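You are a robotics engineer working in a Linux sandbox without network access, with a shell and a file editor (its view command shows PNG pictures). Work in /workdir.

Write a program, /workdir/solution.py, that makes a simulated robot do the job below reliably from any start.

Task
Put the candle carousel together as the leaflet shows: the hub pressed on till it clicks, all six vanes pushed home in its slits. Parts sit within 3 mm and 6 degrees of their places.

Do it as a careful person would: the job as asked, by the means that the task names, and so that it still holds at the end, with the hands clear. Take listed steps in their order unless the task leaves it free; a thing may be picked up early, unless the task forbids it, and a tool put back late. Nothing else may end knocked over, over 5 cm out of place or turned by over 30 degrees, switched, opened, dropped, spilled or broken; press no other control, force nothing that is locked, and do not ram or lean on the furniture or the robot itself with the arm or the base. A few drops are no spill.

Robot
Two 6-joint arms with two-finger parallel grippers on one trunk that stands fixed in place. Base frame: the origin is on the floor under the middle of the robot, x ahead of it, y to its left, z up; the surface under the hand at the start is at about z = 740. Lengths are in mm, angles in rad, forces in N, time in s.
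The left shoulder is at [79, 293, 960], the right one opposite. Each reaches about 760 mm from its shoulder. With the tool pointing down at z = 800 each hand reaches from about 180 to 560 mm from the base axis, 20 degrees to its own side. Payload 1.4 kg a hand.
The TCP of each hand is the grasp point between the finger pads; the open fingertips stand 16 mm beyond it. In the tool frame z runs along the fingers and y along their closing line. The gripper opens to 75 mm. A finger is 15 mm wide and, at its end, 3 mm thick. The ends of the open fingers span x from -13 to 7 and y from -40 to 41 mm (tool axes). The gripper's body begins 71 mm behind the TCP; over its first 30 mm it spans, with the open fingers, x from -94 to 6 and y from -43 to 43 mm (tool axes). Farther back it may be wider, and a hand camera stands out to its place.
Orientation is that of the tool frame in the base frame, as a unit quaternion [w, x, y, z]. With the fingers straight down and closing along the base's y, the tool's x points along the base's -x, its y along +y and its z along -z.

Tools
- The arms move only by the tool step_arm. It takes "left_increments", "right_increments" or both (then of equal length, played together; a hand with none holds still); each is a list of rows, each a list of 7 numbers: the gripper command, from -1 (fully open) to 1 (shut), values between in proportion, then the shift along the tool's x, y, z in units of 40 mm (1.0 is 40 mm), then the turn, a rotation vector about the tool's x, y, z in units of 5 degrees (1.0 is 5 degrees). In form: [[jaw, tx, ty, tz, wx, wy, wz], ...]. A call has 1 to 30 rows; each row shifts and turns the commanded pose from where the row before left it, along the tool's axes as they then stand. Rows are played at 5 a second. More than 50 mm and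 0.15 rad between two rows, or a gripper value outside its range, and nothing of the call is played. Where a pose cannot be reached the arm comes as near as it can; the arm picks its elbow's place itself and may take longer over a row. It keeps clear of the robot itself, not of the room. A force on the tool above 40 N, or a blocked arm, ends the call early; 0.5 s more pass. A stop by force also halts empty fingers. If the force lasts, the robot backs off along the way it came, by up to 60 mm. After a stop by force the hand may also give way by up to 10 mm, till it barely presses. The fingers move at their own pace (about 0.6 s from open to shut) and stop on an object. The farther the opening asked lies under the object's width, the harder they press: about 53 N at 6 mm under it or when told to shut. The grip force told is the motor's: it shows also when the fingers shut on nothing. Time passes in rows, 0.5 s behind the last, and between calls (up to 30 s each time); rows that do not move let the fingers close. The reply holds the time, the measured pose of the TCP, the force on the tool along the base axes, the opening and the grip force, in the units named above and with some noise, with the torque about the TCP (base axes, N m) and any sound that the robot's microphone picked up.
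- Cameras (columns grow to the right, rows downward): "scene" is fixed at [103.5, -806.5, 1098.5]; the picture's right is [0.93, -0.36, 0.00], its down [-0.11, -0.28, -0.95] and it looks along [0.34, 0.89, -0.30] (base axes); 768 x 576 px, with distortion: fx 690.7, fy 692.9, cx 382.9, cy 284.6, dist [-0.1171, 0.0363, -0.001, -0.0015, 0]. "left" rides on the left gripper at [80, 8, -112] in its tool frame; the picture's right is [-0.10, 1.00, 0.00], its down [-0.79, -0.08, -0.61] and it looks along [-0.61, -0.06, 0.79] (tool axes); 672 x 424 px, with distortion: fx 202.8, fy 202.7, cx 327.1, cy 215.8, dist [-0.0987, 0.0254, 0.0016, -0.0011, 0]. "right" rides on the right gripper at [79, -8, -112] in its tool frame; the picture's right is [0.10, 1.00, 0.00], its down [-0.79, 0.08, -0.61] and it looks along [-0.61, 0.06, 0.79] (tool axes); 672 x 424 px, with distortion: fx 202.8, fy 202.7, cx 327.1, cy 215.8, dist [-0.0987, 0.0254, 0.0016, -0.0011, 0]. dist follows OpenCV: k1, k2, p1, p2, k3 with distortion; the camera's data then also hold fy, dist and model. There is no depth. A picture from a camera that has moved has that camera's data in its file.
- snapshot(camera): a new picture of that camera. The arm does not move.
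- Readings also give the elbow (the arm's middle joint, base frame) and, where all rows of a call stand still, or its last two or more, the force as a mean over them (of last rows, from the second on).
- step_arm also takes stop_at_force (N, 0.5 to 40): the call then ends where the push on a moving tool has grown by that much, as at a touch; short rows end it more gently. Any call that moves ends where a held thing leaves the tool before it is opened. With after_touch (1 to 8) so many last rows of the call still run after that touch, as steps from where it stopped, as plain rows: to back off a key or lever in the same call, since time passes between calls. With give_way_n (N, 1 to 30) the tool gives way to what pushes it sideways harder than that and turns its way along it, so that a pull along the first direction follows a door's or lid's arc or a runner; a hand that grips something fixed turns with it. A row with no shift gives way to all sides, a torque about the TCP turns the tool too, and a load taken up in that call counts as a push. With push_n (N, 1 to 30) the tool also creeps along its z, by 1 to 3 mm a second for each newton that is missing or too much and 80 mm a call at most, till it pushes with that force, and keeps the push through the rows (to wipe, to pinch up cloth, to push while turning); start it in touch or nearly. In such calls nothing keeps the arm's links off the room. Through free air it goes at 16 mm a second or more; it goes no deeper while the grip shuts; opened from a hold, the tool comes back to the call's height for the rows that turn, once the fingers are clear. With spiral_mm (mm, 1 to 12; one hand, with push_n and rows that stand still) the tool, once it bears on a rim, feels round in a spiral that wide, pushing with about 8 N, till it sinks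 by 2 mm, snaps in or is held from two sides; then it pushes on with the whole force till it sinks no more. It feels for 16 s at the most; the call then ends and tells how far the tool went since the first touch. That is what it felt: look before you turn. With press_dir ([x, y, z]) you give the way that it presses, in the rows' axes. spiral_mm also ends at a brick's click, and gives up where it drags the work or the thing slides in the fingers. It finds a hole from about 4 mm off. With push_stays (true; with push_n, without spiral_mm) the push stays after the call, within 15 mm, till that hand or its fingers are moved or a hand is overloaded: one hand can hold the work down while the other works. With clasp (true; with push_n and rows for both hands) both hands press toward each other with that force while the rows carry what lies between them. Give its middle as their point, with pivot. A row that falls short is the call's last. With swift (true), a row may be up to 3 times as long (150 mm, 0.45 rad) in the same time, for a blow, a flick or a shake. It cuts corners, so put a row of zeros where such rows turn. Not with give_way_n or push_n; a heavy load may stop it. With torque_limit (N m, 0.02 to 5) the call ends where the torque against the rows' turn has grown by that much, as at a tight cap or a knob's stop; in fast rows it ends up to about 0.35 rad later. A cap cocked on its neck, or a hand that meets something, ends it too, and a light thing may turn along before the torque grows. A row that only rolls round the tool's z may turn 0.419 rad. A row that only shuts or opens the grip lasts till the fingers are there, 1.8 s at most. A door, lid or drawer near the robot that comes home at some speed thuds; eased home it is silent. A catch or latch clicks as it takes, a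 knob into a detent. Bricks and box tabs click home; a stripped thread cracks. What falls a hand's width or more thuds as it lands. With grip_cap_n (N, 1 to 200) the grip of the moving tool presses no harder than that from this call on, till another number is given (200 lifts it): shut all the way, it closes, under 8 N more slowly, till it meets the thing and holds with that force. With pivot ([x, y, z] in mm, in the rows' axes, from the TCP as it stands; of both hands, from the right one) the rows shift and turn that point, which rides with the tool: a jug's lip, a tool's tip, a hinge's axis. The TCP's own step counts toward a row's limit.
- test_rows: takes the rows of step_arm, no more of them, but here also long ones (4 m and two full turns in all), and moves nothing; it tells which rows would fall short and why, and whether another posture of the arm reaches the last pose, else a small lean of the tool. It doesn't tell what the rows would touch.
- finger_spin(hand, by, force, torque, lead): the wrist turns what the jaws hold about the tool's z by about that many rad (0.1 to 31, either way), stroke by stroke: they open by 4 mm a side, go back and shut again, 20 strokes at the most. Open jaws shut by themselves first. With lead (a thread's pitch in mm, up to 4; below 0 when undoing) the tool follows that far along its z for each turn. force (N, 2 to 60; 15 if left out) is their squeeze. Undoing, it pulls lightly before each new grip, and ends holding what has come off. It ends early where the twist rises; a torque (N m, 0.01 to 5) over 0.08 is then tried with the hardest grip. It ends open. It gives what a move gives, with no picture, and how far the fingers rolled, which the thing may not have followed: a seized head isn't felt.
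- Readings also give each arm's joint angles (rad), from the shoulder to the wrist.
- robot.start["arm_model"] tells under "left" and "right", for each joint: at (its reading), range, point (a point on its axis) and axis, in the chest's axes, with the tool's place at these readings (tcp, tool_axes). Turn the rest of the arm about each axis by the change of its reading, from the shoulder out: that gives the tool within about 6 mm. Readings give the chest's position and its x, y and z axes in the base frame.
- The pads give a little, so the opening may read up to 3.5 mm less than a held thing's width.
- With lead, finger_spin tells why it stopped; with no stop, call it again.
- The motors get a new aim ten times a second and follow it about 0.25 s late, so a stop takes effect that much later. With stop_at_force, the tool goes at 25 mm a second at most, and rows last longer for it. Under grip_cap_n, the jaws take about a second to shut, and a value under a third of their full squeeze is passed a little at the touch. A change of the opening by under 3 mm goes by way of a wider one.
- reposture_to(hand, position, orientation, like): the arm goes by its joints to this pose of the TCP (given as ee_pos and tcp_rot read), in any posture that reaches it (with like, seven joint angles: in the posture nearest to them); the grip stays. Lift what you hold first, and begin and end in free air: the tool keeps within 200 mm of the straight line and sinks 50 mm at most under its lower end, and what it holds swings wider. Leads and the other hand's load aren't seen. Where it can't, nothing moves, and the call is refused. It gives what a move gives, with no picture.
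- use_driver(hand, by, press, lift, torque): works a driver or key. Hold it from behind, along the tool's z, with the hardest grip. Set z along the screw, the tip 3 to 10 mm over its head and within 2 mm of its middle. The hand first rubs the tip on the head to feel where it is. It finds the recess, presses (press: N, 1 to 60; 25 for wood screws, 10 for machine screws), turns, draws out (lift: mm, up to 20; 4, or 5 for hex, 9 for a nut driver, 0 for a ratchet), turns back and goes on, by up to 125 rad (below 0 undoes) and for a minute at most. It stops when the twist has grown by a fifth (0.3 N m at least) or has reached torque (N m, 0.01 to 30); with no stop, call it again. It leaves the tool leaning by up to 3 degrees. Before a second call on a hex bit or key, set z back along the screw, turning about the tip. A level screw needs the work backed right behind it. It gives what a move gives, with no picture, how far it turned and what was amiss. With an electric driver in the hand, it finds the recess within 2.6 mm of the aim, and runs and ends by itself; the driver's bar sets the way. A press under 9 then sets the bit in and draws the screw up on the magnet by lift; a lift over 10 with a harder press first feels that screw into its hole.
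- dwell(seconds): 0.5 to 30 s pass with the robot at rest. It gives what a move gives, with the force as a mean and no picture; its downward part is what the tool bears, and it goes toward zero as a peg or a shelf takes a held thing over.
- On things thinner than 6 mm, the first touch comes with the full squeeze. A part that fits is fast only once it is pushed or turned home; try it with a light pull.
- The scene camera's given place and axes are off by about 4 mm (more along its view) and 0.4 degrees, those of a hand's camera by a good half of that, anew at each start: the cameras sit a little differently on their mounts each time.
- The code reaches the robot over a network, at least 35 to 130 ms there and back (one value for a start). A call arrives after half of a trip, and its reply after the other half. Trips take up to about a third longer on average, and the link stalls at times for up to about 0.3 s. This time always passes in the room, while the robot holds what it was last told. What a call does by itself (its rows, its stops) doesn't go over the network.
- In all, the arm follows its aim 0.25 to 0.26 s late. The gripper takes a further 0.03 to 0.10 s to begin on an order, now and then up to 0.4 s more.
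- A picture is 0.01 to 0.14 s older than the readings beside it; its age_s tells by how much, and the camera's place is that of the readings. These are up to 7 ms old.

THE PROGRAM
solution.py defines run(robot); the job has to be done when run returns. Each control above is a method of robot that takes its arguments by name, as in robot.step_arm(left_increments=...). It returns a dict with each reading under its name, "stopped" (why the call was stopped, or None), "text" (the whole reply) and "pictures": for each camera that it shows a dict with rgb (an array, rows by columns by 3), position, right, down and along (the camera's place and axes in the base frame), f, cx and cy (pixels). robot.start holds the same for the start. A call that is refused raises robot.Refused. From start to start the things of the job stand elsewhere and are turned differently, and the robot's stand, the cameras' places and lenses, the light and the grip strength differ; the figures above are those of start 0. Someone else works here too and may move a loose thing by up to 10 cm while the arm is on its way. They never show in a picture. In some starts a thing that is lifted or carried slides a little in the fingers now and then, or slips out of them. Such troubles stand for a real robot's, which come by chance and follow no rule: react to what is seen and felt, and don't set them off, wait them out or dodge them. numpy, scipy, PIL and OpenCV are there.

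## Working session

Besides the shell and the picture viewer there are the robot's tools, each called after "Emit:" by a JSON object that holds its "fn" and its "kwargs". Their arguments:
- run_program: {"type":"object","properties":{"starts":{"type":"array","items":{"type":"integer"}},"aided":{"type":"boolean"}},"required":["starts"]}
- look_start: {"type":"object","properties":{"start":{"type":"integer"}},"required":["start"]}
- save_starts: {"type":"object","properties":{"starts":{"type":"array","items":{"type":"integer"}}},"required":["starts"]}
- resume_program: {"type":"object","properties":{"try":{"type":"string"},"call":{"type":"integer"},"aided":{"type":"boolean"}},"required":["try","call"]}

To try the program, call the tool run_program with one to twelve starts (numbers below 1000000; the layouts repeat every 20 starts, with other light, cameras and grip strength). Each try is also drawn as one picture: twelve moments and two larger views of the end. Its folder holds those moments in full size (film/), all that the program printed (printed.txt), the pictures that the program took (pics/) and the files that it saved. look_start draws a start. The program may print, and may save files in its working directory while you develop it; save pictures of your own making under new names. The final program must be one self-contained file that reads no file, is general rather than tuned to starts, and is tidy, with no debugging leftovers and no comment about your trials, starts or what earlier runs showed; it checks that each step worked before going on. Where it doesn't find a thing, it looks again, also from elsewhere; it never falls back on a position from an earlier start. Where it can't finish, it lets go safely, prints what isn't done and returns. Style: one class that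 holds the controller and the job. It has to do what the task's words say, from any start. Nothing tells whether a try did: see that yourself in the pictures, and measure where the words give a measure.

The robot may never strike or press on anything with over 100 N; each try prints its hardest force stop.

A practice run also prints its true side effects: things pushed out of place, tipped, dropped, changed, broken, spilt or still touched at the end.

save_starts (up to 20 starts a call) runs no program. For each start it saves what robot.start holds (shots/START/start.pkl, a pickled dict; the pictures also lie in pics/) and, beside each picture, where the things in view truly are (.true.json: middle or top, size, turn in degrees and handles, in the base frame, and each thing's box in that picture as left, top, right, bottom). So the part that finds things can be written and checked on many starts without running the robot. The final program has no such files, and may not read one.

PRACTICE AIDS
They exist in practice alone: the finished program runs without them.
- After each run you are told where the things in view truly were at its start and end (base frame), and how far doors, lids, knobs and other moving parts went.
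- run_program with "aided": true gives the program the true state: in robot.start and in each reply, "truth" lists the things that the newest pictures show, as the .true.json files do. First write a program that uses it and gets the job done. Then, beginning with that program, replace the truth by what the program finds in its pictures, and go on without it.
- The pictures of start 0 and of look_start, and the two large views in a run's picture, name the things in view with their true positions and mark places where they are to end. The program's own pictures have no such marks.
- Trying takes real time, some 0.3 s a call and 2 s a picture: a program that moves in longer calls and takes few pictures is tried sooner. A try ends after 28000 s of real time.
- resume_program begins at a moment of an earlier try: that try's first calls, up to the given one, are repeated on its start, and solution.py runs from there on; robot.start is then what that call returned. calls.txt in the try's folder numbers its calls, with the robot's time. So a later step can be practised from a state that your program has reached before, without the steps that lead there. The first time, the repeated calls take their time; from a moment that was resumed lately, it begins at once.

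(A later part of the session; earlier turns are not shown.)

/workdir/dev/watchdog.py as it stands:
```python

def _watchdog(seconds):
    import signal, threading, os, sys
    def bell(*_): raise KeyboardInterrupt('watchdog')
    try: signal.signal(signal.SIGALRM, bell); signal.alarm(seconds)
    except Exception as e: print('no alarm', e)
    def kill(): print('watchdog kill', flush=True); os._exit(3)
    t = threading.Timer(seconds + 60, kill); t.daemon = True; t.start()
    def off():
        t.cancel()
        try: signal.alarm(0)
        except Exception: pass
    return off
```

Emit:
{"fn": "run_program", "kwargs": {"starts": [182,183,184,185,186,187,188,189,190,191], "aided": true}}

```text
start 182: the program ran to its end; ended at 1040 s after 756 calls; force stops 0; side effects: none; picture: runs/024_start182/film.png
truly, at the start (base frame, mm): carousel base middle [429.0, 68.0, 758.0], turned -79.0 degrees; tree spindle middle [500.0, 349.0, 834.0], turned -96.0 degrees; carousel arch middle [575.0, 301.0, 824.0], turned -96.0 degrees; finial middle [390.0, 265.0, 773.0], turned -96.0 degrees; small candle middle [402.0, 380.0, 780.0], turned -96.0 degrees; small candle middle [396.0, 323.0, 780.0], turned -96.0 degrees; carousel vane middle [383.0, -172.0, 762.0], turned -115.0 degrees; carousel vane middle [332.0, -267.0, 762.0], turned -118.0 degrees; carousel vane middle [439.0, -200.0, 762.0], turned -117.0 degrees; carousel vane middle [392.0, -297.0, 762.0], turned -114.0 degrees; carousel vane middle [494.0, -229.0, 762.0], turned -119.0 degrees; carousel vane middle [447.0, -326.0, 762.0], turned -116.0 degrees; slotted hub middle [475.0, 261.0, 774.0], turned -96.0 degrees; carousel parts block middle [481.0, 311.0, 751.0], turned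 -96.0 degrees; vane rest middle [413.0, -251.0, 750.0], turned -117.0 degrees; candle carousel leaflet middle [749.0, 94.0, 873.0], turned -83.0 degrees
truly, at the end (base frame, mm): carousel base middle [429.0, 68.0, 758.0], turned -79.0 degrees; tree spindle middle [429.0, 68.0, 835.0], turned -168.0 degrees; carousel arch middle [429.0, 68.0, 824.0], turned -79.0 degrees; finial middle [429.0, 68.0, 946.0], turned -123.0 degrees; small candle middle [366.0, 56.0, 794.0], turned -78.0 degrees; small candle middle [492.0, 80.0, 794.0], turned 121.0 degrees; carousel vane middle [414.0, 16.0, 920.0], turned -106.0 degrees; carousel vane middle [444.0, 119.0, 921.0], turned 75.0 degrees; carousel vane middle [378.0, 56.0, 921.0], turned -166.0 degrees; carousel vane middle [481.0, 80.0, 920.0], turned 13.0 degrees; carousel vane middle [393.0, 107.0, 921.0], turned 135.0 degrees; carousel vane middle [466.0, 30.0, 920.0], turned -46.0 degrees; slotted hub middle [430.0, 68.0, 923.0], turned -167.0 degrees; vane rest middle [414.0, -251.0, 750.0], turned -117.0 degrees; carousel parts block middle [480.0, 311.0, 751.0], turned -96.0 degrees
The carousel is together.
calls 756 sim 1039.7 real 1091

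start 183: the program ran to its end; ended at 1089 s after 786 calls; force stops 0; side effects: none; picture: runs/024_start183/film.png
truly, at the start (base frame, mm): carousel base middle [449.0, 48.0, 758.0], turned -81.0 degrees; tree spindle middle [393.0, 324.0, 834.0], turned -80.0 degrees; carousel arch middle [479.0, 299.0, 824.0], turned -80.0 degrees; finial middle [312.0, 212.0, 773.0], turned -80.0 degrees; small candle middle [291.0, 325.0, 780.0], turned -80.0 degrees; small candle middle [301.0, 269.0, 780.0], turned -80.0 degrees; carousel vane middle [414.0, -162.0, 762.0], turned -102.0 degrees; carousel vane middle [385.0, -266.0, 762.0], turned -105.0 degrees; carousel vane middle [474.0, -177.0, 762.0], turned -104.0 degrees; carousel vane middle [450.0, -282.0, 762.0], turned -101.0 degrees; carousel vane middle [535.0, -193.0, 762.0], turned -106.0 degrees; carousel vane middle [510.0, -298.0, 762.0], turned -103.0 degrees; slotted hub middle [394.0, 233.0, 774.0], turned -80.0 degrees; carousel parts block middle [385.0, 282.0, 751.0], turned -80.0 degrees; vane rest middle [460.0, -232.0, 750.0], turned -104.0 degrees
truly, at the end (base frame, mm): carousel base middle [449.0, 48.0, 758.0], turned -81.0 degrees; tree spindle middle [449.0, 48.0, 835.0], turned -108.0 degrees; carousel arch middle [449.0, 48.0, 824.0], turned -81.0 degrees; finial middle [450.0, 48.0, 946.0], turned -77.0 degrees; small candle middle [386.0, 38.0, 794.0], turned -175.0 degrees; small candle middle [512.0, 58.0, 794.0], turned -115.0 degrees; carousel vane middle [435.0, -3.0, 921.0], turned -105.0 degrees; carousel vane middle [464.0, 99.0, 920.0], turned 75.0 degrees; carousel vane middle [398.0, 35.0, 921.0], turned -164.0 degrees; carousel vane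 middle [501.0, 60.0, 920.0], turned 14.0 degrees; carousel vane middle [413.0, 86.0, 920.0], turned 134.0 degrees; carousel vane middle [487.0, 10.0, 921.0], turned -44.0 degrees; slotted hub middle [450.0, 48.0, 923.0], turned -107.0 degrees; carousel parts block middle [385.0, 282.0, 751.0], turned -80.0 degrees; vane rest middle [462.0, -232.0, 750.0], turned -104.0 degrees
The carousel is together.
calls 786 sim 1089.1 real 1170

start 184: the program ran to its end; ended at 1073 s after 775 calls; force stops 0; side effects: none; picture: runs/024_start184/film.png
truly, at the start (base frame, mm): carousel base middle [442.0, 80.0, 758.0], turned -90.0 degrees; tree spindle middle [428.0, 332.0, 834.0], turned -96.0 degrees; carousel arch middle [503.0, 285.0, 824.0], turned -96.0 degrees; finial middle [319.0, 248.0, 773.0], turned -96.0 degrees; small candle middle [330.0, 362.0, 780.0], turned -96.0 degrees; small candle middle [325.0, 306.0, 780.0], turned -96.0 degrees; carousel vane middle [363.0, -82.0, 762.0], turned -98.0 degrees; carousel vane middle [343.0, -188.0, 762.0], turned -101.0 degrees; carousel vane middle [425.0, -92.0, 762.0], turned -100.0 degrees; carousel vane middle [409.0, -199.0, 762.0], turned -97.0 degrees; carousel vane middle [487.0, -103.0, 762.0], turned -102.0 degrees; carousel vane middle [471.0, -209.0, 762.0], turned -99.0 degrees; slotted hub middle [404.0, 244.0, 774.0], turned -96.0 degrees; vane rest middle [416.0, -148.0, 750.0], turned -100.0 degrees; carousel parts block middle [409.0, 294.0, 751.0], turned -96.0 degrees
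truly, at the end (base frame, mm): carousel base middle [442.0, 80.0, 758.0], turned -90.0 degrees; tree spindle middle [442.0, 80.0, 835.0], turned -167.0 degrees; carousel arch middle [442.0, 81.0, 824.0], turned 90.0 degrees; finial middle [442.0, 80.0, 946.0], turned -122.0 degrees; small candle middle [378.0, 80.0, 794.0], turned 155.0 degrees; small candle middle [506.0, 80.0, 794.0], turned 101.0 degrees; carousel vane middle [428.0, 29.0, 920.0], turned -105.0 degrees; carousel vane middle [456.0, 131.0, 921.0], turned 77.0 degrees; carousel vane middle [391.0, 67.0, 921.0], turned -164.0 degrees; carousel vane middle [494.0, 92.0, 920.0], turned 14.0 degrees; carousel vane middle [406.0, 118.0, 920.0], turned 135.0 degrees; carousel vane middle [479.0, 42.0, 920.0], turned -46.0 degrees; slotted hub middle [443.0, 80.0, 923.0], turned -167.0 degrees; carousel parts block middle [409.0, 294.0, 751.0], turned -96.0 degrees; vane rest middle [416.0, -147.0, 750.0], turned -100.0 degrees
The carousel is together.
calls 775 sim 1073.4 real 1141

start 185: the program ran to its end; ended at 1009 s after 744 calls; force stops 0; side effects: none; picture: runs/024_start185/film.png
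truly, at the start (base frame, mm): carousel base middle [398.0, 73.0, 758.0], turned -129.0 degrees; tree spindle middle [442.0, 361.0, 834.0], turned -79.0 degrees; carousel arch middle [528.0, 337.0, 824.0], turned -79.0 degrees; finial middle [361.0, 249.0, 773.0], turned -79.0 degrees; small candle middle [340.0, 363.0, 780.0], turned -79.0 degrees; small candle middle [350.0, 306.0, 780.0], turned -79.0 degrees; carousel vane middle [468.0, -126.0, 762.0], turned -97.0 degrees; carousel vane middle [449.0, -232.0, 762.0], turned -100.0 degrees; carousel vane middle [530.0, -136.0, 762.0], turned -99.0 degrees; carousel vane middle [515.0, -243.0, 762.0], turned -96.0 degrees; carousel vane middle [592.0, -145.0, 762.0], turned -101.0 degrees; carousel vane middle [577.0, -252.0, 762.0], turned -98.0 degrees; slotted hub middle [444.0, 270.0, 774.0], turned -79.0 degrees; carousel parts block middle [434.0, 319.0, 751.0], turned -79.0 degrees; candle carousel leaflet middle [758.0, 111.0, 873.0], turned -91.0 degrees; vane rest middle [521.0, -191.0, 750.0], turned -99.0 degrees
truly, at the end (base frame, mm): carousel base middle [398.0, 73.0, 758.0], turned -129.0 degrees; tree spindle middle [398.0, 73.0, 835.0], turned -107.0 degrees; carousel arch middle [398.0, 73.0, 824.0], turned 51.0 degrees; finial middle [398.0, 74.0, 946.0], turned -91.0 degrees; small candle middle [348.0, 112.0, 794.0], turned -123.0 degrees; small candle middle [448.0, 33.0, 794.0], turned 0.0 degrees; carousel vane middle [384.0, 22.0, 921.0], turned -104.0 degrees; carousel vane middle [412.0, 125.0, 921.0], turned 77.0 degrees; carousel vane middle [347.0, 61.0, 920.0], turned -166.0 degrees; carousel vane middle [450.0, 87.0, 920.0], turned 15.0 degrees; carousel vane middle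 [362.0, 112.0, 920.0], turned 135.0 degrees; carousel vane middle [435.0, 35.0, 921.0], turned -45.0 degrees; slotted hub middle [398.0, 73.0, 923.0], turned -106.0 degrees; carousel parts block middle [434.0, 319.0, 751.0], turned -79.0 degrees; vane rest middle [521.0, -191.0, 750.0], turned -99.0 degrees
The carousel is together.
calls 744 sim 1008.8 real 1123

start 186: the program ran to its end; ended at 1090 s after 777 calls; force stops 0; side effects: none; picture: runs/024_start186/film.png
truly, at the start (base frame, mm): carousel base middle [426.0, 52.0, 758.0], turned -85.0 degrees; tree spindle middle [464.0, 325.0, 834.0], turned -81.0 degrees; carousel arch middle [549.0, 299.0, 824.0], turned -81.0 degrees; finial middle [380.0, 215.0, 773.0], turned -81.0 degrees; small candle middle [362.0, 329.0, 780.0], turned -81.0 degrees; small candle middle [371.0, 273.0, 780.0], turned -81.0 degrees; carousel vane middle [382.0, -140.0, 762.0], turned -95.0 degrees; carousel vane middle [367.0, -247.0, 762.0], turned -98.0 degrees; carousel vane middle [444.0, -147.0, 762.0], turned -97.0 degrees; carousel vane middle [433.0, -255.0, 762.0], turned -94.0 degrees; carousel vane middle [506.0, -155.0, 762.0], turned -99.0 degrees; carousel vane middle [496.0, -262.0, 762.0], turned -96.0 degrees; slotted hub middle [463.0, 234.0, 774.0], turned -81.0 degrees; vane rest middle [437.0, -203.0, 750.0], turned -97.0 degrees; carousel parts block middle [455.0, 284.0, 751.0], turned -81.0 degrees
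truly, at the end (base frame, mm): carousel base middle [426.0, 52.0, 758.0], turned -85.0 degrees; tree spindle middle [426.0, 52.0, 835.0], turned -108.0 degrees; carousel arch middle [426.0, 52.0, 824.0], turned -85.0 degrees; finial middle [426.0, 52.0, 946.0], turned -92.0 degrees; small candle middle [363.0, 46.0, 794.0], turned -84.0 degrees; small candle middle [490.0, 58.0, 794.0], turned -145.0 degrees; carousel vane middle [411.0, 1.0, 921.0], turned -104.0 degrees; carousel vane middle [440.0, 104.0, 921.0], turned 76.0 degrees; carousel vane middle [374.0, 40.0, 920.0], turned -166.0 degrees; carousel vane middle [478.0, 64.0, 920.0], turned 13.0 degrees; carousel vane middle [389.0, 91.0, 920.0], turned 134.0 degrees; carousel vane middle [462.0, 14.0, 921.0], turned -45.0 degrees; slotted hub middle [426.0, 52.0, 923.0], turned -108.0 degrees; carousel parts block middle [455.0, 284.0, 751.0], turned -81.0 degrees; vane rest middle [439.0, -203.0, 750.0], turned -97.0 degrees
The carousel is together.
calls 777 sim 1090.4 real 1166

start 187: the program ran to its end; ended at 1147 s after 847 calls; force stops 0; side effects: none; picture: runs/024_start187/film.png
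truly, at the start (base frame, mm): carousel base middle [445.0, 57.0, 758.0], turned -100.0 degrees; tree spindle middle [466.0, 341.0, 834.0], turned -76.0 degrees; carousel arch middle [553.0, 322.0, 824.0], turned -76.0 degrees; finial middle [391.0, 225.0, 773.0], turned -76.0 degrees; small candle middle [364.0, 337.0, 780.0], turned -76.0 degrees; small candle middle [377.0, 282.0, 780.0], turned -76.0 degrees; carousel vane middle [360.0, -199.0, 762.0], turned -58.0 degrees; carousel vane middle [412.0, -294.0, 762.0], turned -61.0 degrees; carousel vane middle [414.0, -168.0, 762.0], turned -60.0 degrees; carousel vane middle [470.0, -260.0, 762.0], turned -57.0 degrees; carousel vane middle [468.0, -136.0, 762.0], turned -62.0 degrees; carousel vane middle [524.0, -228.0, 762.0], turned -59.0 degrees; slotted hub middle [472.0, 250.0, 774.0], turned -76.0 degrees; vane rest middle [442.0, -216.0, 750.0], turned -60.0 degrees; carousel parts block middle [461.0, 299.0, 751.0], turned -76.0 degrees
truly, at the end (base frame, mm): carousel base middle [445.0, 57.0, 758.0], turned -100.0 degrees; tree spindle middle [445.0, 58.0, 835.0], turned -107.0 degrees; carousel arch middle [445.0, 57.0, 824.0], turned -100.0 degrees; finial middle [445.0, 58.0, 946.0], turned -91.0 degrees; small candle middle [382.0, 68.0, 794.0], turned -85.0 degrees; small candle middle [508.0, 46.0, 794.0], turned -145.0 degrees; carousel vane middle [431.0, 7.0, 921.0], turned -105.0 degrees; carousel vane middle [459.0, 109.0, 920.0], turned 76.0 degrees; carousel vane middle [394.0, 45.0, 920.0], turned -166.0 degrees; carousel vane middle [497.0, 70.0, 920.0], turned 14.0 degrees; carousel vane middle [409.0, 96.0, 920.0], turned 134.0 degrees; carousel vane middle [482.0, 20.0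, 920.0], turned -46.0 degrees; slotted hub middle [445.0, 58.0, 923.0], turned -107.0 degrees; carousel parts block middle [461.0, 299.0, 751.0], turned -76.0 degrees; vane rest middle [442.0, -216.0, 750.0], turned -60.0 degrees
The carousel is together.
calls 847 sim 1146.6 real 1283

start 188: the program ran to its end; ended at 955 s after 670 calls; force stops 0; side effects: none; picture: runs/024_start188/film.png
truly, at the start (base frame, mm): carousel base middle [402.0, 20.0, 758.0], turned -102.0 degrees; tree spindle middle [434.0, 331.0, 834.0], turned -70.0 degrees; carousel arch middle [522.0, 321.0, 824.0], turned -70.0 degrees; finial middle [371.0, 208.0, 773.0], turned -70.0 degrees; small candle middle [333.0, 317.0, 780.0], turned -70.0 degrees; small candle middle [352.0, 263.0, 780.0], turned -70.0 degrees; carousel vane middle [391.0, -172.0, 762.0], turned -110.0 degrees; carousel vane middle [348.0, -272.0, 762.0], turned -113.0 degrees; carousel vane middle [449.0, -196.0, 762.0], turned -112.0 degrees; carousel vane middle [410.0, -297.0, 762.0], turned -109.0 degrees; carousel vane middle [507.0, -219.0, 762.0], turned -114.0 degrees; carousel vane middle [468.0, -320.0, 762.0], turned -111.0 degrees; slotted hub middle [450.0, 242.0, 774.0], turned -70.0 degrees; carousel parts block middle [433.0, 289.0, 751.0], turned -70.0 degrees; vane rest middle [428.0, -248.0, 750.0], turned -112.0 degrees
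truly, at the end (base frame, mm): carousel base middle [402.0, 20.0, 758.0], turned -102.0 degrees; tree spindle middle [402.0, 20.0, 835.0], turned -106.0 degrees; carousel arch middle [402.0, 20.0, 824.0], turned -102.0 degrees; finial middle [402.0, 20.0, 946.0], turned -91.0 degrees; small candle middle [340.0, 34.0, 794.0], turned -92.0 degrees; small candle middle [465.0, 6.0, 794.0], turned -131.0 degrees; carousel vane middle [390.0, -32.0, 921.0], turned -103.0 degrees; carousel vane middle [415.0, 71.0, 921.0], turned 78.0 degrees; carousel vane middle [351.0, 6.0, 921.0], turned -164.0 degrees; carousel vane middle [454.0, 34.0, 920.0], turned 16.0 degrees; carousel vane middle [365.0, 58.0, 920.0], turned 135.0 degrees; carousel vane middle [440.0, -17.0, 920.0], turned -43.0 degrees; slotted hub middle [402.0, 20.0, 923.0], turned -46.0 degrees; carousel parts block middle [433.0, 289.0, 751.0], turned -70.0 degrees; vane rest middle [429.0, -249.0, 750.0], turned -112.0 degrees
The carousel is together.
calls 670 sim 954.9 real 1024

start 189: the program ran to its end; ended at 949 s after 696 calls; force stops 0; side effects: none; picture: runs/024_start189/film.png
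truly, at the start (base frame, mm): carousel base middle [391.0, 34.0, 758.0], turned -100.0 degrees; tree spindle middle [404.0, 350.0, 834.0], turned -57.0 degrees; carousel arch middle [493.0, 361.0, 824.0], turned -57.0 degrees; finial middle [372.0, 216.0, 773.0], turned -57.0 degrees; small candle middle [309.0, 312.0, 780.0], turned -57.0 degrees; small candle middle [340.0, 265.0, 780.0], turned -57.0 degrees; carousel vane middle [407.0, -181.0, 762.0], turned -95.0 degrees; carousel vane middle [391.0, -288.0, 762.0], turned -98.0 degrees; carousel vane middle [469.0, -189.0, 762.0], turned -97.0 degrees; carousel vane middle [457.0, -297.0, 762.0], turned -94.0 degrees; carousel vane middle [531.0, -197.0, 762.0], turned -99.0 degrees; carousel vane middle [519.0, -305.0, 762.0], turned -96.0 degrees; slotted hub middle [441.0, 267.0, 774.0], turned -57.0 degrees; carousel parts block middle [413.0, 309.0, 751.0], turned -57.0 degrees; vane rest middle [462.0, -245.0, 750.0], turned -97.0 degrees
truly, at the end (base frame, mm): carousel base middle [391.0, 34.0, 758.0], turned -100.0 degrees; tree spindle middle [392.0, 34.0, 835.0], turned -107.0 degrees; carousel arch middle [392.0, 34.0, 824.0], turned -100.0 degrees; finial middle [393.0, 34.0, 946.0], turned -78.0 degrees; small candle middle [328.0, 45.0, 794.0], turned -50.0 degrees; small candle middle [454.0, 23.0, 794.0], turned -121.0 degrees; carousel vane middle [378.0, -17.0, 921.0], turned -105.0 degrees; carousel vane middle [407.0, 85.0, 921.0], turned 75.0 degrees; carousel vane middle [341.0, 22.0, 921.0], turned -166.0 degrees; carousel vane middle [444.0, 46.0, 920.0], turned 14.0 degrees; carousel vane middle [356.0, 73.0, 920.0], turned 133.0 degrees; carousel vane middle [429.0, -4.0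, 920.0], turned -46.0 degrees; slotted hub middle [392.0, 34.0, 923.0], turned -47.0 degrees; carousel parts block middle [413.0, 309.0, 751.0], turned -57.0 degrees; vane rest middle [463.0, -245.0, 750.0], turned -97.0 degrees
The carousel is together.
calls 696 sim 948.9 real 1042

start 190: the program ran to its end; ended at 1043 s after 783 calls; force stops 0; side effects: none; picture: runs/024_start190/film.png
truly, at the start (base frame, mm): carousel base middle [464.0, 46.0, 758.0], turned -80.0 degrees; tree spindle middle [517.0, 333.0, 834.0], turned -106.0 degrees; carousel arch middle [583.0, 273.0, 824.0], turned -106.0 degrees; finial middle [395.0, 269.0, 773.0], turned -106.0 degrees; small candle middle [426.0, 379.0, 780.0], turned -106.0 degrees; small candle middle [410.0, 325.0, 780.0], turned -106.0 degrees; carousel vane middle [306.0, -152.0, 762.0], turned -104.0 degrees; carousel vane middle [275.0, -256.0, 762.0], turned -107.0 degrees; carousel vane middle [367.0, -169.0, 762.0], turned -106.0 degrees; carousel vane middle [340.0, -274.0, 762.0], turned -103.0 degrees; carousel vane middle [427.0, -186.0, 762.0], turned -108.0 degrees; carousel vane middle [400.0, -291.0, 762.0], turned -105.0 degrees; slotted hub middle [478.0, 250.0, 774.0], turned -106.0 degrees; vane rest middle [351.0, -223.0, 750.0], turned -106.0 degrees; carousel parts block middle [491.0, 299.0, 751.0], turned -106.0 degrees; candle carousel leaflet middle [706.0, -81.0, 873.0], turned -90.0 degrees
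truly, at the end (base frame, mm): carousel base middle [464.0, 46.0, 758.0], turned -79.0 degrees; tree spindle middle [464.0, 46.0, 835.0], turned -108.0 degrees; carousel arch middle [464.0, 46.0, 824.0], turned -80.0 degrees; finial middle [465.0, 47.0, 946.0], turned -138.0 degrees; small candle middle [401.0, 34.0, 794.0], turned 176.0 degrees; small candle middle [527.0, 58.0, 794.0], turned 170.0 degrees; carousel vane middle [449.0, -4.0, 921.0], turned -106.0 degrees; carousel vane middle [480.0, 97.0, 920.0], turned 74.0 degrees; carousel vane middle [413.0, 35.0, 920.0], turned -168.0 degrees; carousel vane middle [516.0, 58.0, 920.0], turned 13.0 degrees; carousel vane middle [429.0, 86.0, 920.0], turned 133.0 degrees; carousel vane middle [500.0, 7.0, 920.0], turned -47.0 degrees; slotted hub middle [464.0, 47.0, 923.0], turned -108.0 degrees; vane rest middle [353.0, -223.0, 750.0], turned -106.0 degrees; carousel parts block middle [491.0, 299.0, 751.0], turned -106.0 degrees
The carousel is together.
calls 783 sim 1042.9 real 1111

start 191: the program ran to its end; ended at 1414 s after 966 calls; force stops 0; side effects: none; picture: runs/024_start191/film.png
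truly, at the start (base frame, mm): carousel base middle [384.0, 45.0, 758.0], turned -92.0 degrees; tree spindle middle [454.0, 332.0, 834.0], turned -124.0 degrees; carousel arch middle [498.0, 255.0, 824.0], turned -124.0 degrees; finial middle [318.0, 309.0, 773.0], turned -124.0 degrees; small candle middle [382.0, 405.0, 780.0], turned -124.0 degrees; small candle middle [350.0, 357.0, 780.0], turned -124.0 degrees; carousel vane middle [326.0, -173.0, 762.0], turned -103.0 degrees; carousel vane middle [295.0, -277.0, 762.0], turned -106.0 degrees; carousel vane middle [386.0, -189.0, 762.0], turned -105.0 degrees; carousel vane middle [360.0, -294.0, 762.0], turned -102.0 degrees; carousel vane middle [446.0, -205.0, 762.0], turned -107.0 degrees; carousel vane middle [420.0, -310.0, 762.0], turned -104.0 degrees; slotted hub middle [392.0, 266.0, 774.0], turned -124.0 degrees; carousel parts block middle [419.0, 308.0, 751.0], turned -124.0 degrees; vane rest middle [371.0, -244.0, 750.0], turned -105.0 degrees; candle carousel leaflet middle [746.0, 28.0, 873.0], turned -95.0 degrees
truly, at the end (base frame, mm): carousel base middle [384.0, 45.0, 758.0], turned -92.0 degrees; tree spindle middle [384.0, 44.0, 835.0], turned -164.0 degrees; carousel arch middle [384.0, 45.0, 824.0], turned 88.0 degrees; finial middle [384.0, 44.0, 946.0], turned -150.0 degrees; small candle middle [320.0, 47.0, 794.0], turned -153.0 degrees; small candle middle [448.0, 42.0, 794.0], turned 74.0 degrees; carousel vane middle [373.0, -8.0, 921.0], turned -101.0 degrees; carousel vane middle [395.0, 96.0, 922.0], turned 80.0 degrees; carousel vane middle [333.0, 28.0, 921.0], turned -161.0 degrees; carousel vane middle [434.0, 60.0, 921.0], turned 18.0 degrees; carousel vane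 middle [345.0, 81.0, 920.0], turned 137.0 degrees; carousel vane middle [422.0, 8.0, 921.0], turned -42.0 degrees; slotted hub middle [384.0, 44.0, 923.0], turned 136.0 degrees; carousel parts block middle [419.0, 308.0, 751.0], turned -124.0 degrees; vane rest middle [372.0, -244.0, 750.0], turned -105.0 degrees
Looking again: the hub is not where it was.
The carousel is together.
calls 966 sim 1413.8 real 1400
```

```bash
cd /workdir && python3 dev/build.py && wc solution.py && cat dev/build.py && sed -n 1,260p solution.py
```

```text
 1590 10761 84871 solution.py
import glob,sys,os
# build.py [script.py]  -> solution.py ; with a script: dev build with hooks
src=''.join(open(f).read() for f in sorted(glob.glob('/workdir/src/*.py')))
open('/workdir/dev/sol.py','w').write(src)
if len(sys.argv)>1:
    if sys.argv[1]=='lib': sys.exit()
    src+=open('/workdir/dev/watchdog.py').read()+open('/workdir/dev/hooks.py').read()
    for a in sys.argv[1:]: src+='\n'+(open(a).read() if os.path.exists(a) else a)+'\n'
open('/workdir/solution.py','w').write(src)
"""Puts the candle carousel together with two arms, guided by the hand cameras.

Every thing, hand and camera is a frame in one tree. A Kalman filter holds the frames' errors
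and corrects them by laying the edges of a model of the scene on the edges in each picture.
Lengths are in mm, forces in N, joint angles in rad and all other angles in degrees.
"""
from collections import Counter
from functools import cache
from itertools import product
from types import SimpleNamespace

import cv2
import numpy as np
from scipy.spatial import ConvexHull


# Poses

def pose(p=(0, 0, 0), R=None):
    T = np.eye(4)
    T[:3, 3] = p
    if R is not None:
        T[:3, :3] = R
    return T


def turn(vector):
    return cv2.Rodrigues(np.array(vector, float))[0]


def rotvec(R):
    return cv2.Rodrigues(np.array(R))[0].ravel()


def rotation(axes):
    """The rotation nearest to three rounded axes."""
    u, _, v = np.linalg.svd(np.transpose(axes))
    return u @ v


def at(x, y, z):
    return pose((x, y, z))


def rx(angle):
    return pose(R=turn([np.radians(angle), 0, 0]))


def ry(angle):
    return pose(R=turn([0, np.radians(angle), 0]))


def rz(angle):
    return pose(R=turn([0, 0, np.radians(angle)]))


def inv(T):
    return pose(-T[:3, :3].T @ T[:3, 3], T[:3, :3].T)


def apply(T, points):
    return np.asarray(points, float) @ T[:3, :3].T + T[:3, 3]


def length(v):
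    return np.sqrt(np.square(v).sum(-1))


def cross(a, b):
    return a[..., [1, 2, 0]] * b[..., [2, 0, 1]] - a[..., [2, 0, 1]] * b[..., [1, 2, 0]]


def unit(v):
    return v / np.maximum(length(v), 1e-9)[..., None]


def apart(T, U):
    """The distance and the angle between two poses."""
    return length(T[:3, 3] - U[:3, 3]), np.degrees(length(rotvec(T[:3, :3].T @ U[:3, :3])))


def between(T, U, share):
    return pose(T[:3, 3] + share * (U[:3, 3] - T[:3, 3]),
                T[:3, :3] @ turn(share * rotvec(T[:3, :3].T @ U[:3, :3])))


def twists(T):
    """As columns, the motions (shift of the origin, turn) along and about a pose's axes."""
    axes = T[:3, :3].T
    return np.block([[axes, 0 * axes], [cross(T[:3, 3], axes), axes]]).T


def aim(point, heading, lean):
    """A tool pose whose fingers point down, leaning toward a heading."""
    return pose(point) @ rz(heading) @ ry(180 - lean)


def bearing(v):
    return np.degrees(np.arctan2(v[1], v[0]))


def wrap(angle):
    return (angle + 180) % 360 - 180


# Arm kinematics

JOINTS = [0, 1, 3, 4, 5, 6]


def arm_links(model, chest):
    axes = unit(np.array(model['axis'])[JOINTS])
    return SimpleNamespace(rest=np.array(model['at'])[JOINTS], limits=np.array(model['range'])[JOINTS],
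                           points=np.array(model['point'])[JOINTS] + chest, axes=axes,
                           skew=np.array([cross(np.eye(3), axis) for axis in axes]),
                           tool=pose(np.array(model['tcp']) + chest, rotation(model['tool_axes'])))


def forward(links, q):
    """The tool's pose, and each joint's point and axis."""
    a = (q - links.rest)[:, None, None]
    turns = np.eye(3) + np.sin(a) * links.skew + (1 - np.cos(a)) * links.skew @ links.skew
    R, t, points, axes = np.eye(3), np.zeros(3), np.empty((6, 3)), np.empty((6, 3))
    for i in range(6):
        points[i], axes[i] = R @ links.points[i] + t, R @ links.axes[i]
        R = R @ turns[i]
        t = points[i] - R @ links.points[i]
    return pose(t, R) @ links.tool, points, axes


def inverse(links, T, seed):
    """The joint angles near a seed that give a tool pose, or None."""
    q = np.array(seed, float)
    for _ in range(20):
        now, points, axes = forward(links, q)
        miss = np.hstack([T[:3, 3] - now[:3, 3], 200 * rotvec(T[:3, :3] @ now[:3, :3].T)])
        if np.abs(miss).max() < .01:
            return q
        J = np.hstack([cross(axes, now[:3, 3] - points), 200 * axes]).T
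        step = np.linalg.solve(J.T @ J + 20 * np.eye(6), J.T @ miss)
        q += step * min(1, .4 / np.abs(step).max())
    return None


def slack(links, q):
    """How far a posture is from the joints' ends (rad)."""
    return min((q - links.limits[:, 0]).min(), (links.limits[:, 1] - q).min())


def guard(links, q):
    """Balls (centre, radius) round an arm as it is read, out of which the robot keeps the other arm's."""
    tool, points, _ = forward(links, q)
    hand = apply(tool, [[-44, 0, -80], [-15, 0, -35], [0, 0, 0]])
    return np.c_[np.vstack([np.linspace(points[2], points[3], 4), points[4:], hand]), [66, 52, 44, 49, 69, 44, 62, 44, 19]]


# Shapes: unions of convex solids, each of one material

TABLE, WOOD, WALNUT, RED, GREEN, WHITE, BRASS, STEEL, HOLE, HAND, OTHER = range(11)
TABLE_TOP = 740
FLAT = at(-39.8, 0, 0) @ ry(90)  # a vane that lies along x with its middle at the origin
VANE_TIP = 0, 0, 83


def box(x0, x1, y0, y1, z0, z1):
    return np.array([[x, y, z] for x in (x0, x1) for y in (y0, y1) for z in (z0, z1)], float)


def prism(corners, z0, z1):
    return np.array([[x, y, z] for z in (z0, z1) for x, y in corners], float)


def lathe(profile, sides=20):
    angles, swell = np.arange(sides) * 2 * np.pi / sides, 2 / (1 + np.cos(np.pi / sides))
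    return np.array([[swell * r * np.cos(a), swell * r * np.sin(a), z] for r, z in profile for a in angles])


def shape(pieces, grain=4):
    """Planes, edges and points on the edges of a list of (corner points, material)."""
    solids, walls, edges, offset = [], [], [], 0
    for k, (points, material) in enumerate(pieces):
        hull, low, high = ConvexHull(points), points.min(0), points.max(0)
        planes, centre, normals = np.unique(hull.equations.round(6), axis=0), (low + high) / 2, hull.equations[:, :3]
        solids.append((planes, centre, length(points - centre).max(), material))
        walls.append(np.r_[planes, np.c_[np.eye(3), -high], np.c_[-np.eye(3), low]])
        for f, (corners, near) in enumerate(zip(hull.simplices + offset, hull.neighbors)):
            edges += [[corners[i - 1], corners[i - 2], k, *normals[f], *normals[g]]
                      for i, g in enumerate(near) if f < g and normals[f] @ normals[g] < .99999]
        offset += len(points)
    edges, corners = np.array(edges), np.vstack([points for points, _ in pieces])
    starts, ends = corners[edges[:, 0].astype(int)], corners[edges[:, 1].astype(int)]
    skin = np.vstack([np.linspace(a, b, 2 + int(length(a - b) / grain)) for a, b in zip(starts, ends)])
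    skin = skin[np.unique((skin / grain).round(), axis=0, return_index=True)[1]]
    centre = (corners.min(0) + corners.max(0)) / 2
    return SimpleNamespace(solids=solids, walls=np.vstack(walls), cuts=np.cumsum([0, *map(len, walls[:-1])]),
                           starts=starts, ends=ends, owner=edges[:, 2], normals=(edges[:, 3:6], edges[:, 6:]), skin=skin,
                           centre=centre, half=corners.max(0) - centre, radius=length(corners - centre).max())


def placed(form, T, frame, balls=None):
    """A shape at a pose, with the middle and half size of the upright box round it."""
    return SimpleNamespace(form=form, T=T, frame=frame, balls=balls,
                           box=(apply(T, form.centre), np.abs(T[:3, :3]) @ form.half))


def slit(k):
    """The mouth of a slit in the hub's frame: x points out, y runs along the slit."""
    return rz(60 * k) @ at(24, 0, 12) @ rx(35)


def kit_shapes():
    """The parts and their holders, each with its foot at the origin; a vane's foot is the end of its tab."""
    base = [(lathe([(82, 0), (85, 3.5), (85, 17.5), (84, 19.8), (82, 20.8)], 48), WALNUT), (lathe([(2.6, 20), (2.6, 20.85)], 12), HOLE)]
    arch = [(box(-13.5, 13.5, -9, 9, 127, 148), WOOD), (lathe([(5.5, 126.95), (5.5, 148.05)], 12), HOLE)]
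    dots = [(50, 37), (50, 62), (50, 87.2), (44, 111.2), (27.1, 129.5)]
    for s in (-1, 1):
        base.append((box(s * 43.8, s * 56.6, -6.4, 6.4, 20, 20.85), HOLE))
        base += [(lathe([(r, 20.8), (r, top)]) + [0, s * 64.5, 0], material)
                 for r, top, material in ((15.8, 22.9, BRASS), (11.7, 35.2, BRASS), (7.2, 35.25, HOLE))]
        arch += [(box(s * 42.3, s * 58, -5.8, 5.8, 12, 87.4), WOOD), (box(s * 44, s * 56, -5.6, 5.6, 0, 12), WOOD)]
        arch += [(np.array([[s * r * np.cos(a), y, 87.4 + r * np.sin(a)] for r in (42.3, 58) for y in (-5.8, 5.8)
                            for a in np.radians([13 * k, 13 * k + 13])]), WOOD) for k in range(6)]
        arch += [(apply(at(s * x, 0, z) @ rx(90), lathe([(2.5, -6.1), (2.5, 6.1)], 12)), RED) for x, z in dots]
    spindle = [(lathe([(2.4, 0), (2.4, 176)], 12), STEEL), (lathe([(34, 17.5), (34, 21.9)], 40), WHITE),
               (lathe([(3.5, 78.3), (6.7, 81.5), (6.7, 99.3), (3.5, 102.5)], 16), RED)]
    tiers = [(10.8, 21.9), (6.3, 36.1)], [(8.3, 36.1), (3.5, 49.5)], [(5.5, 49.5), (.3, 62.8)]
    spindle += [(apply(rz(120 * k) @ at(21, 0, 0), lathe(tier, 16)), GREEN) for k in range(3) for tier in tiers]
    hub = [(prism([apply(rz(30 + 60 * k), [27.7, 0, 0])[:2] for k in range(6)], 0, 24), RED),
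           (lathe([(3.1, -.05), (3.1, 24.05)], 12), HOLE)]
    hub += [(apply(slit(k) @ at(0, -.25, -.35), box(-1, .05, -6.6, 6.6, -3.7, 3.7)), HOLE) for k in range(6)]
    blade = [(-24.7, 4.8), (26, 16), (35.5, 14.5), (41.3, 7.7)]
    vane = box(-39.8, -24.7, -4.8, 4.8, -2, 2), prism(blade + [(43.2, 0)] + [(x, -y) for x, y in blade], -2, 2)
    return dict(
        base=base, arch=arch, spindle=spindle, hub=hub, vane=[(apply(inv(FLAT), points), WOOD) for points in vane],
        sweep=[(lathe([(96, 0), (96, 24)]), OTHER)],
        candle=[(lathe([(7, 0), (7, 56.5), (1.9, 64.5)]), WHITE)],
        finial=[(lathe([(5.7, 8), (8, 11.9), (8.3, 20.2), (5.8, 27.3), (.9, 38)]), GREEN)],
        block=[(box(-85, 85, -120, 120, 0, 22), WOOD)],
        rest=[(box(-110, 110, -95, 95, 0, 7.8), WALNUT)]
        + [(box(x - 3.7, x + 3.7, -90, 90, 7.8, 20), WOOD) for x in (-82.4, -26.2, 26.2, 82.4)])


def robot_shapes():
    """Fingers and palm in the tool's frame, the limbs along z from their upper joint."""
    tip = [(6.3, 15.8, 0, 3), (-6.1, 15.8, 0, 3)]
    middle = [(5, -5.2, 0, 6.7), (-24.9, -5.2, .6, 6.7)]
    root = [(6.8, -55.8, 3.2, 25.4), (-48.8, -31.5, 2.4, 12), (-48.8, -55.8, 4.2, 20)]
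    finger = [np.array([[x, y, z] for x, z, *ys in rows for y in ys]) for rows in (tip + middle, middle + root)]
    finger += [np.array([[x, y, z] for y in (6, 14) for x, z in [(-48, -32), (-94, -56), (-94, -62), (-48, -62)]]),
               box(-48, 7, 0, 24, -68, -56)]
    palm = [box(-94, 7, -43, 43, -90, -66), lathe([(30, -200), (30, -90)], 12) + [-44, 0, 0],
            box(-96, -70, -20, 20, -200, -90)]
    pieces = dict(finger=finger, thumb=[points * [1, -1, 1] for points in finger], palm=palm,
                  lens=[box(-20, 75, -12, 12, -126, -114), box(72, 101, -20, 20, -135, -105)],
                  wrist=[lathe([(42, -35), (42, 100)], 8)], forearm=[lathe([(40, -35), (36, 270)], 8)],
                  upper=[lathe([(45, -40), (45, 300)], 8)])
    return {kind: [(points, HAND) for points in group] for kind, group in pieces.items()}


def room_shapes():
```

```bash
cd /workdir; ls; wc src/*
```

```text
dev
pics
runs
shots
solution.py
src
start0
v
  281  1765 12511 src/1_geometry.py
  180  1376 10107 src/2_vision.py
   90   908  5626 src/3_kit.py
  318  1991 17659 src/4_state.py
  202  1343 10705 src/5_move.py
  519  3378 28263 src/6_job.py
 1590 10761 84871 total
```

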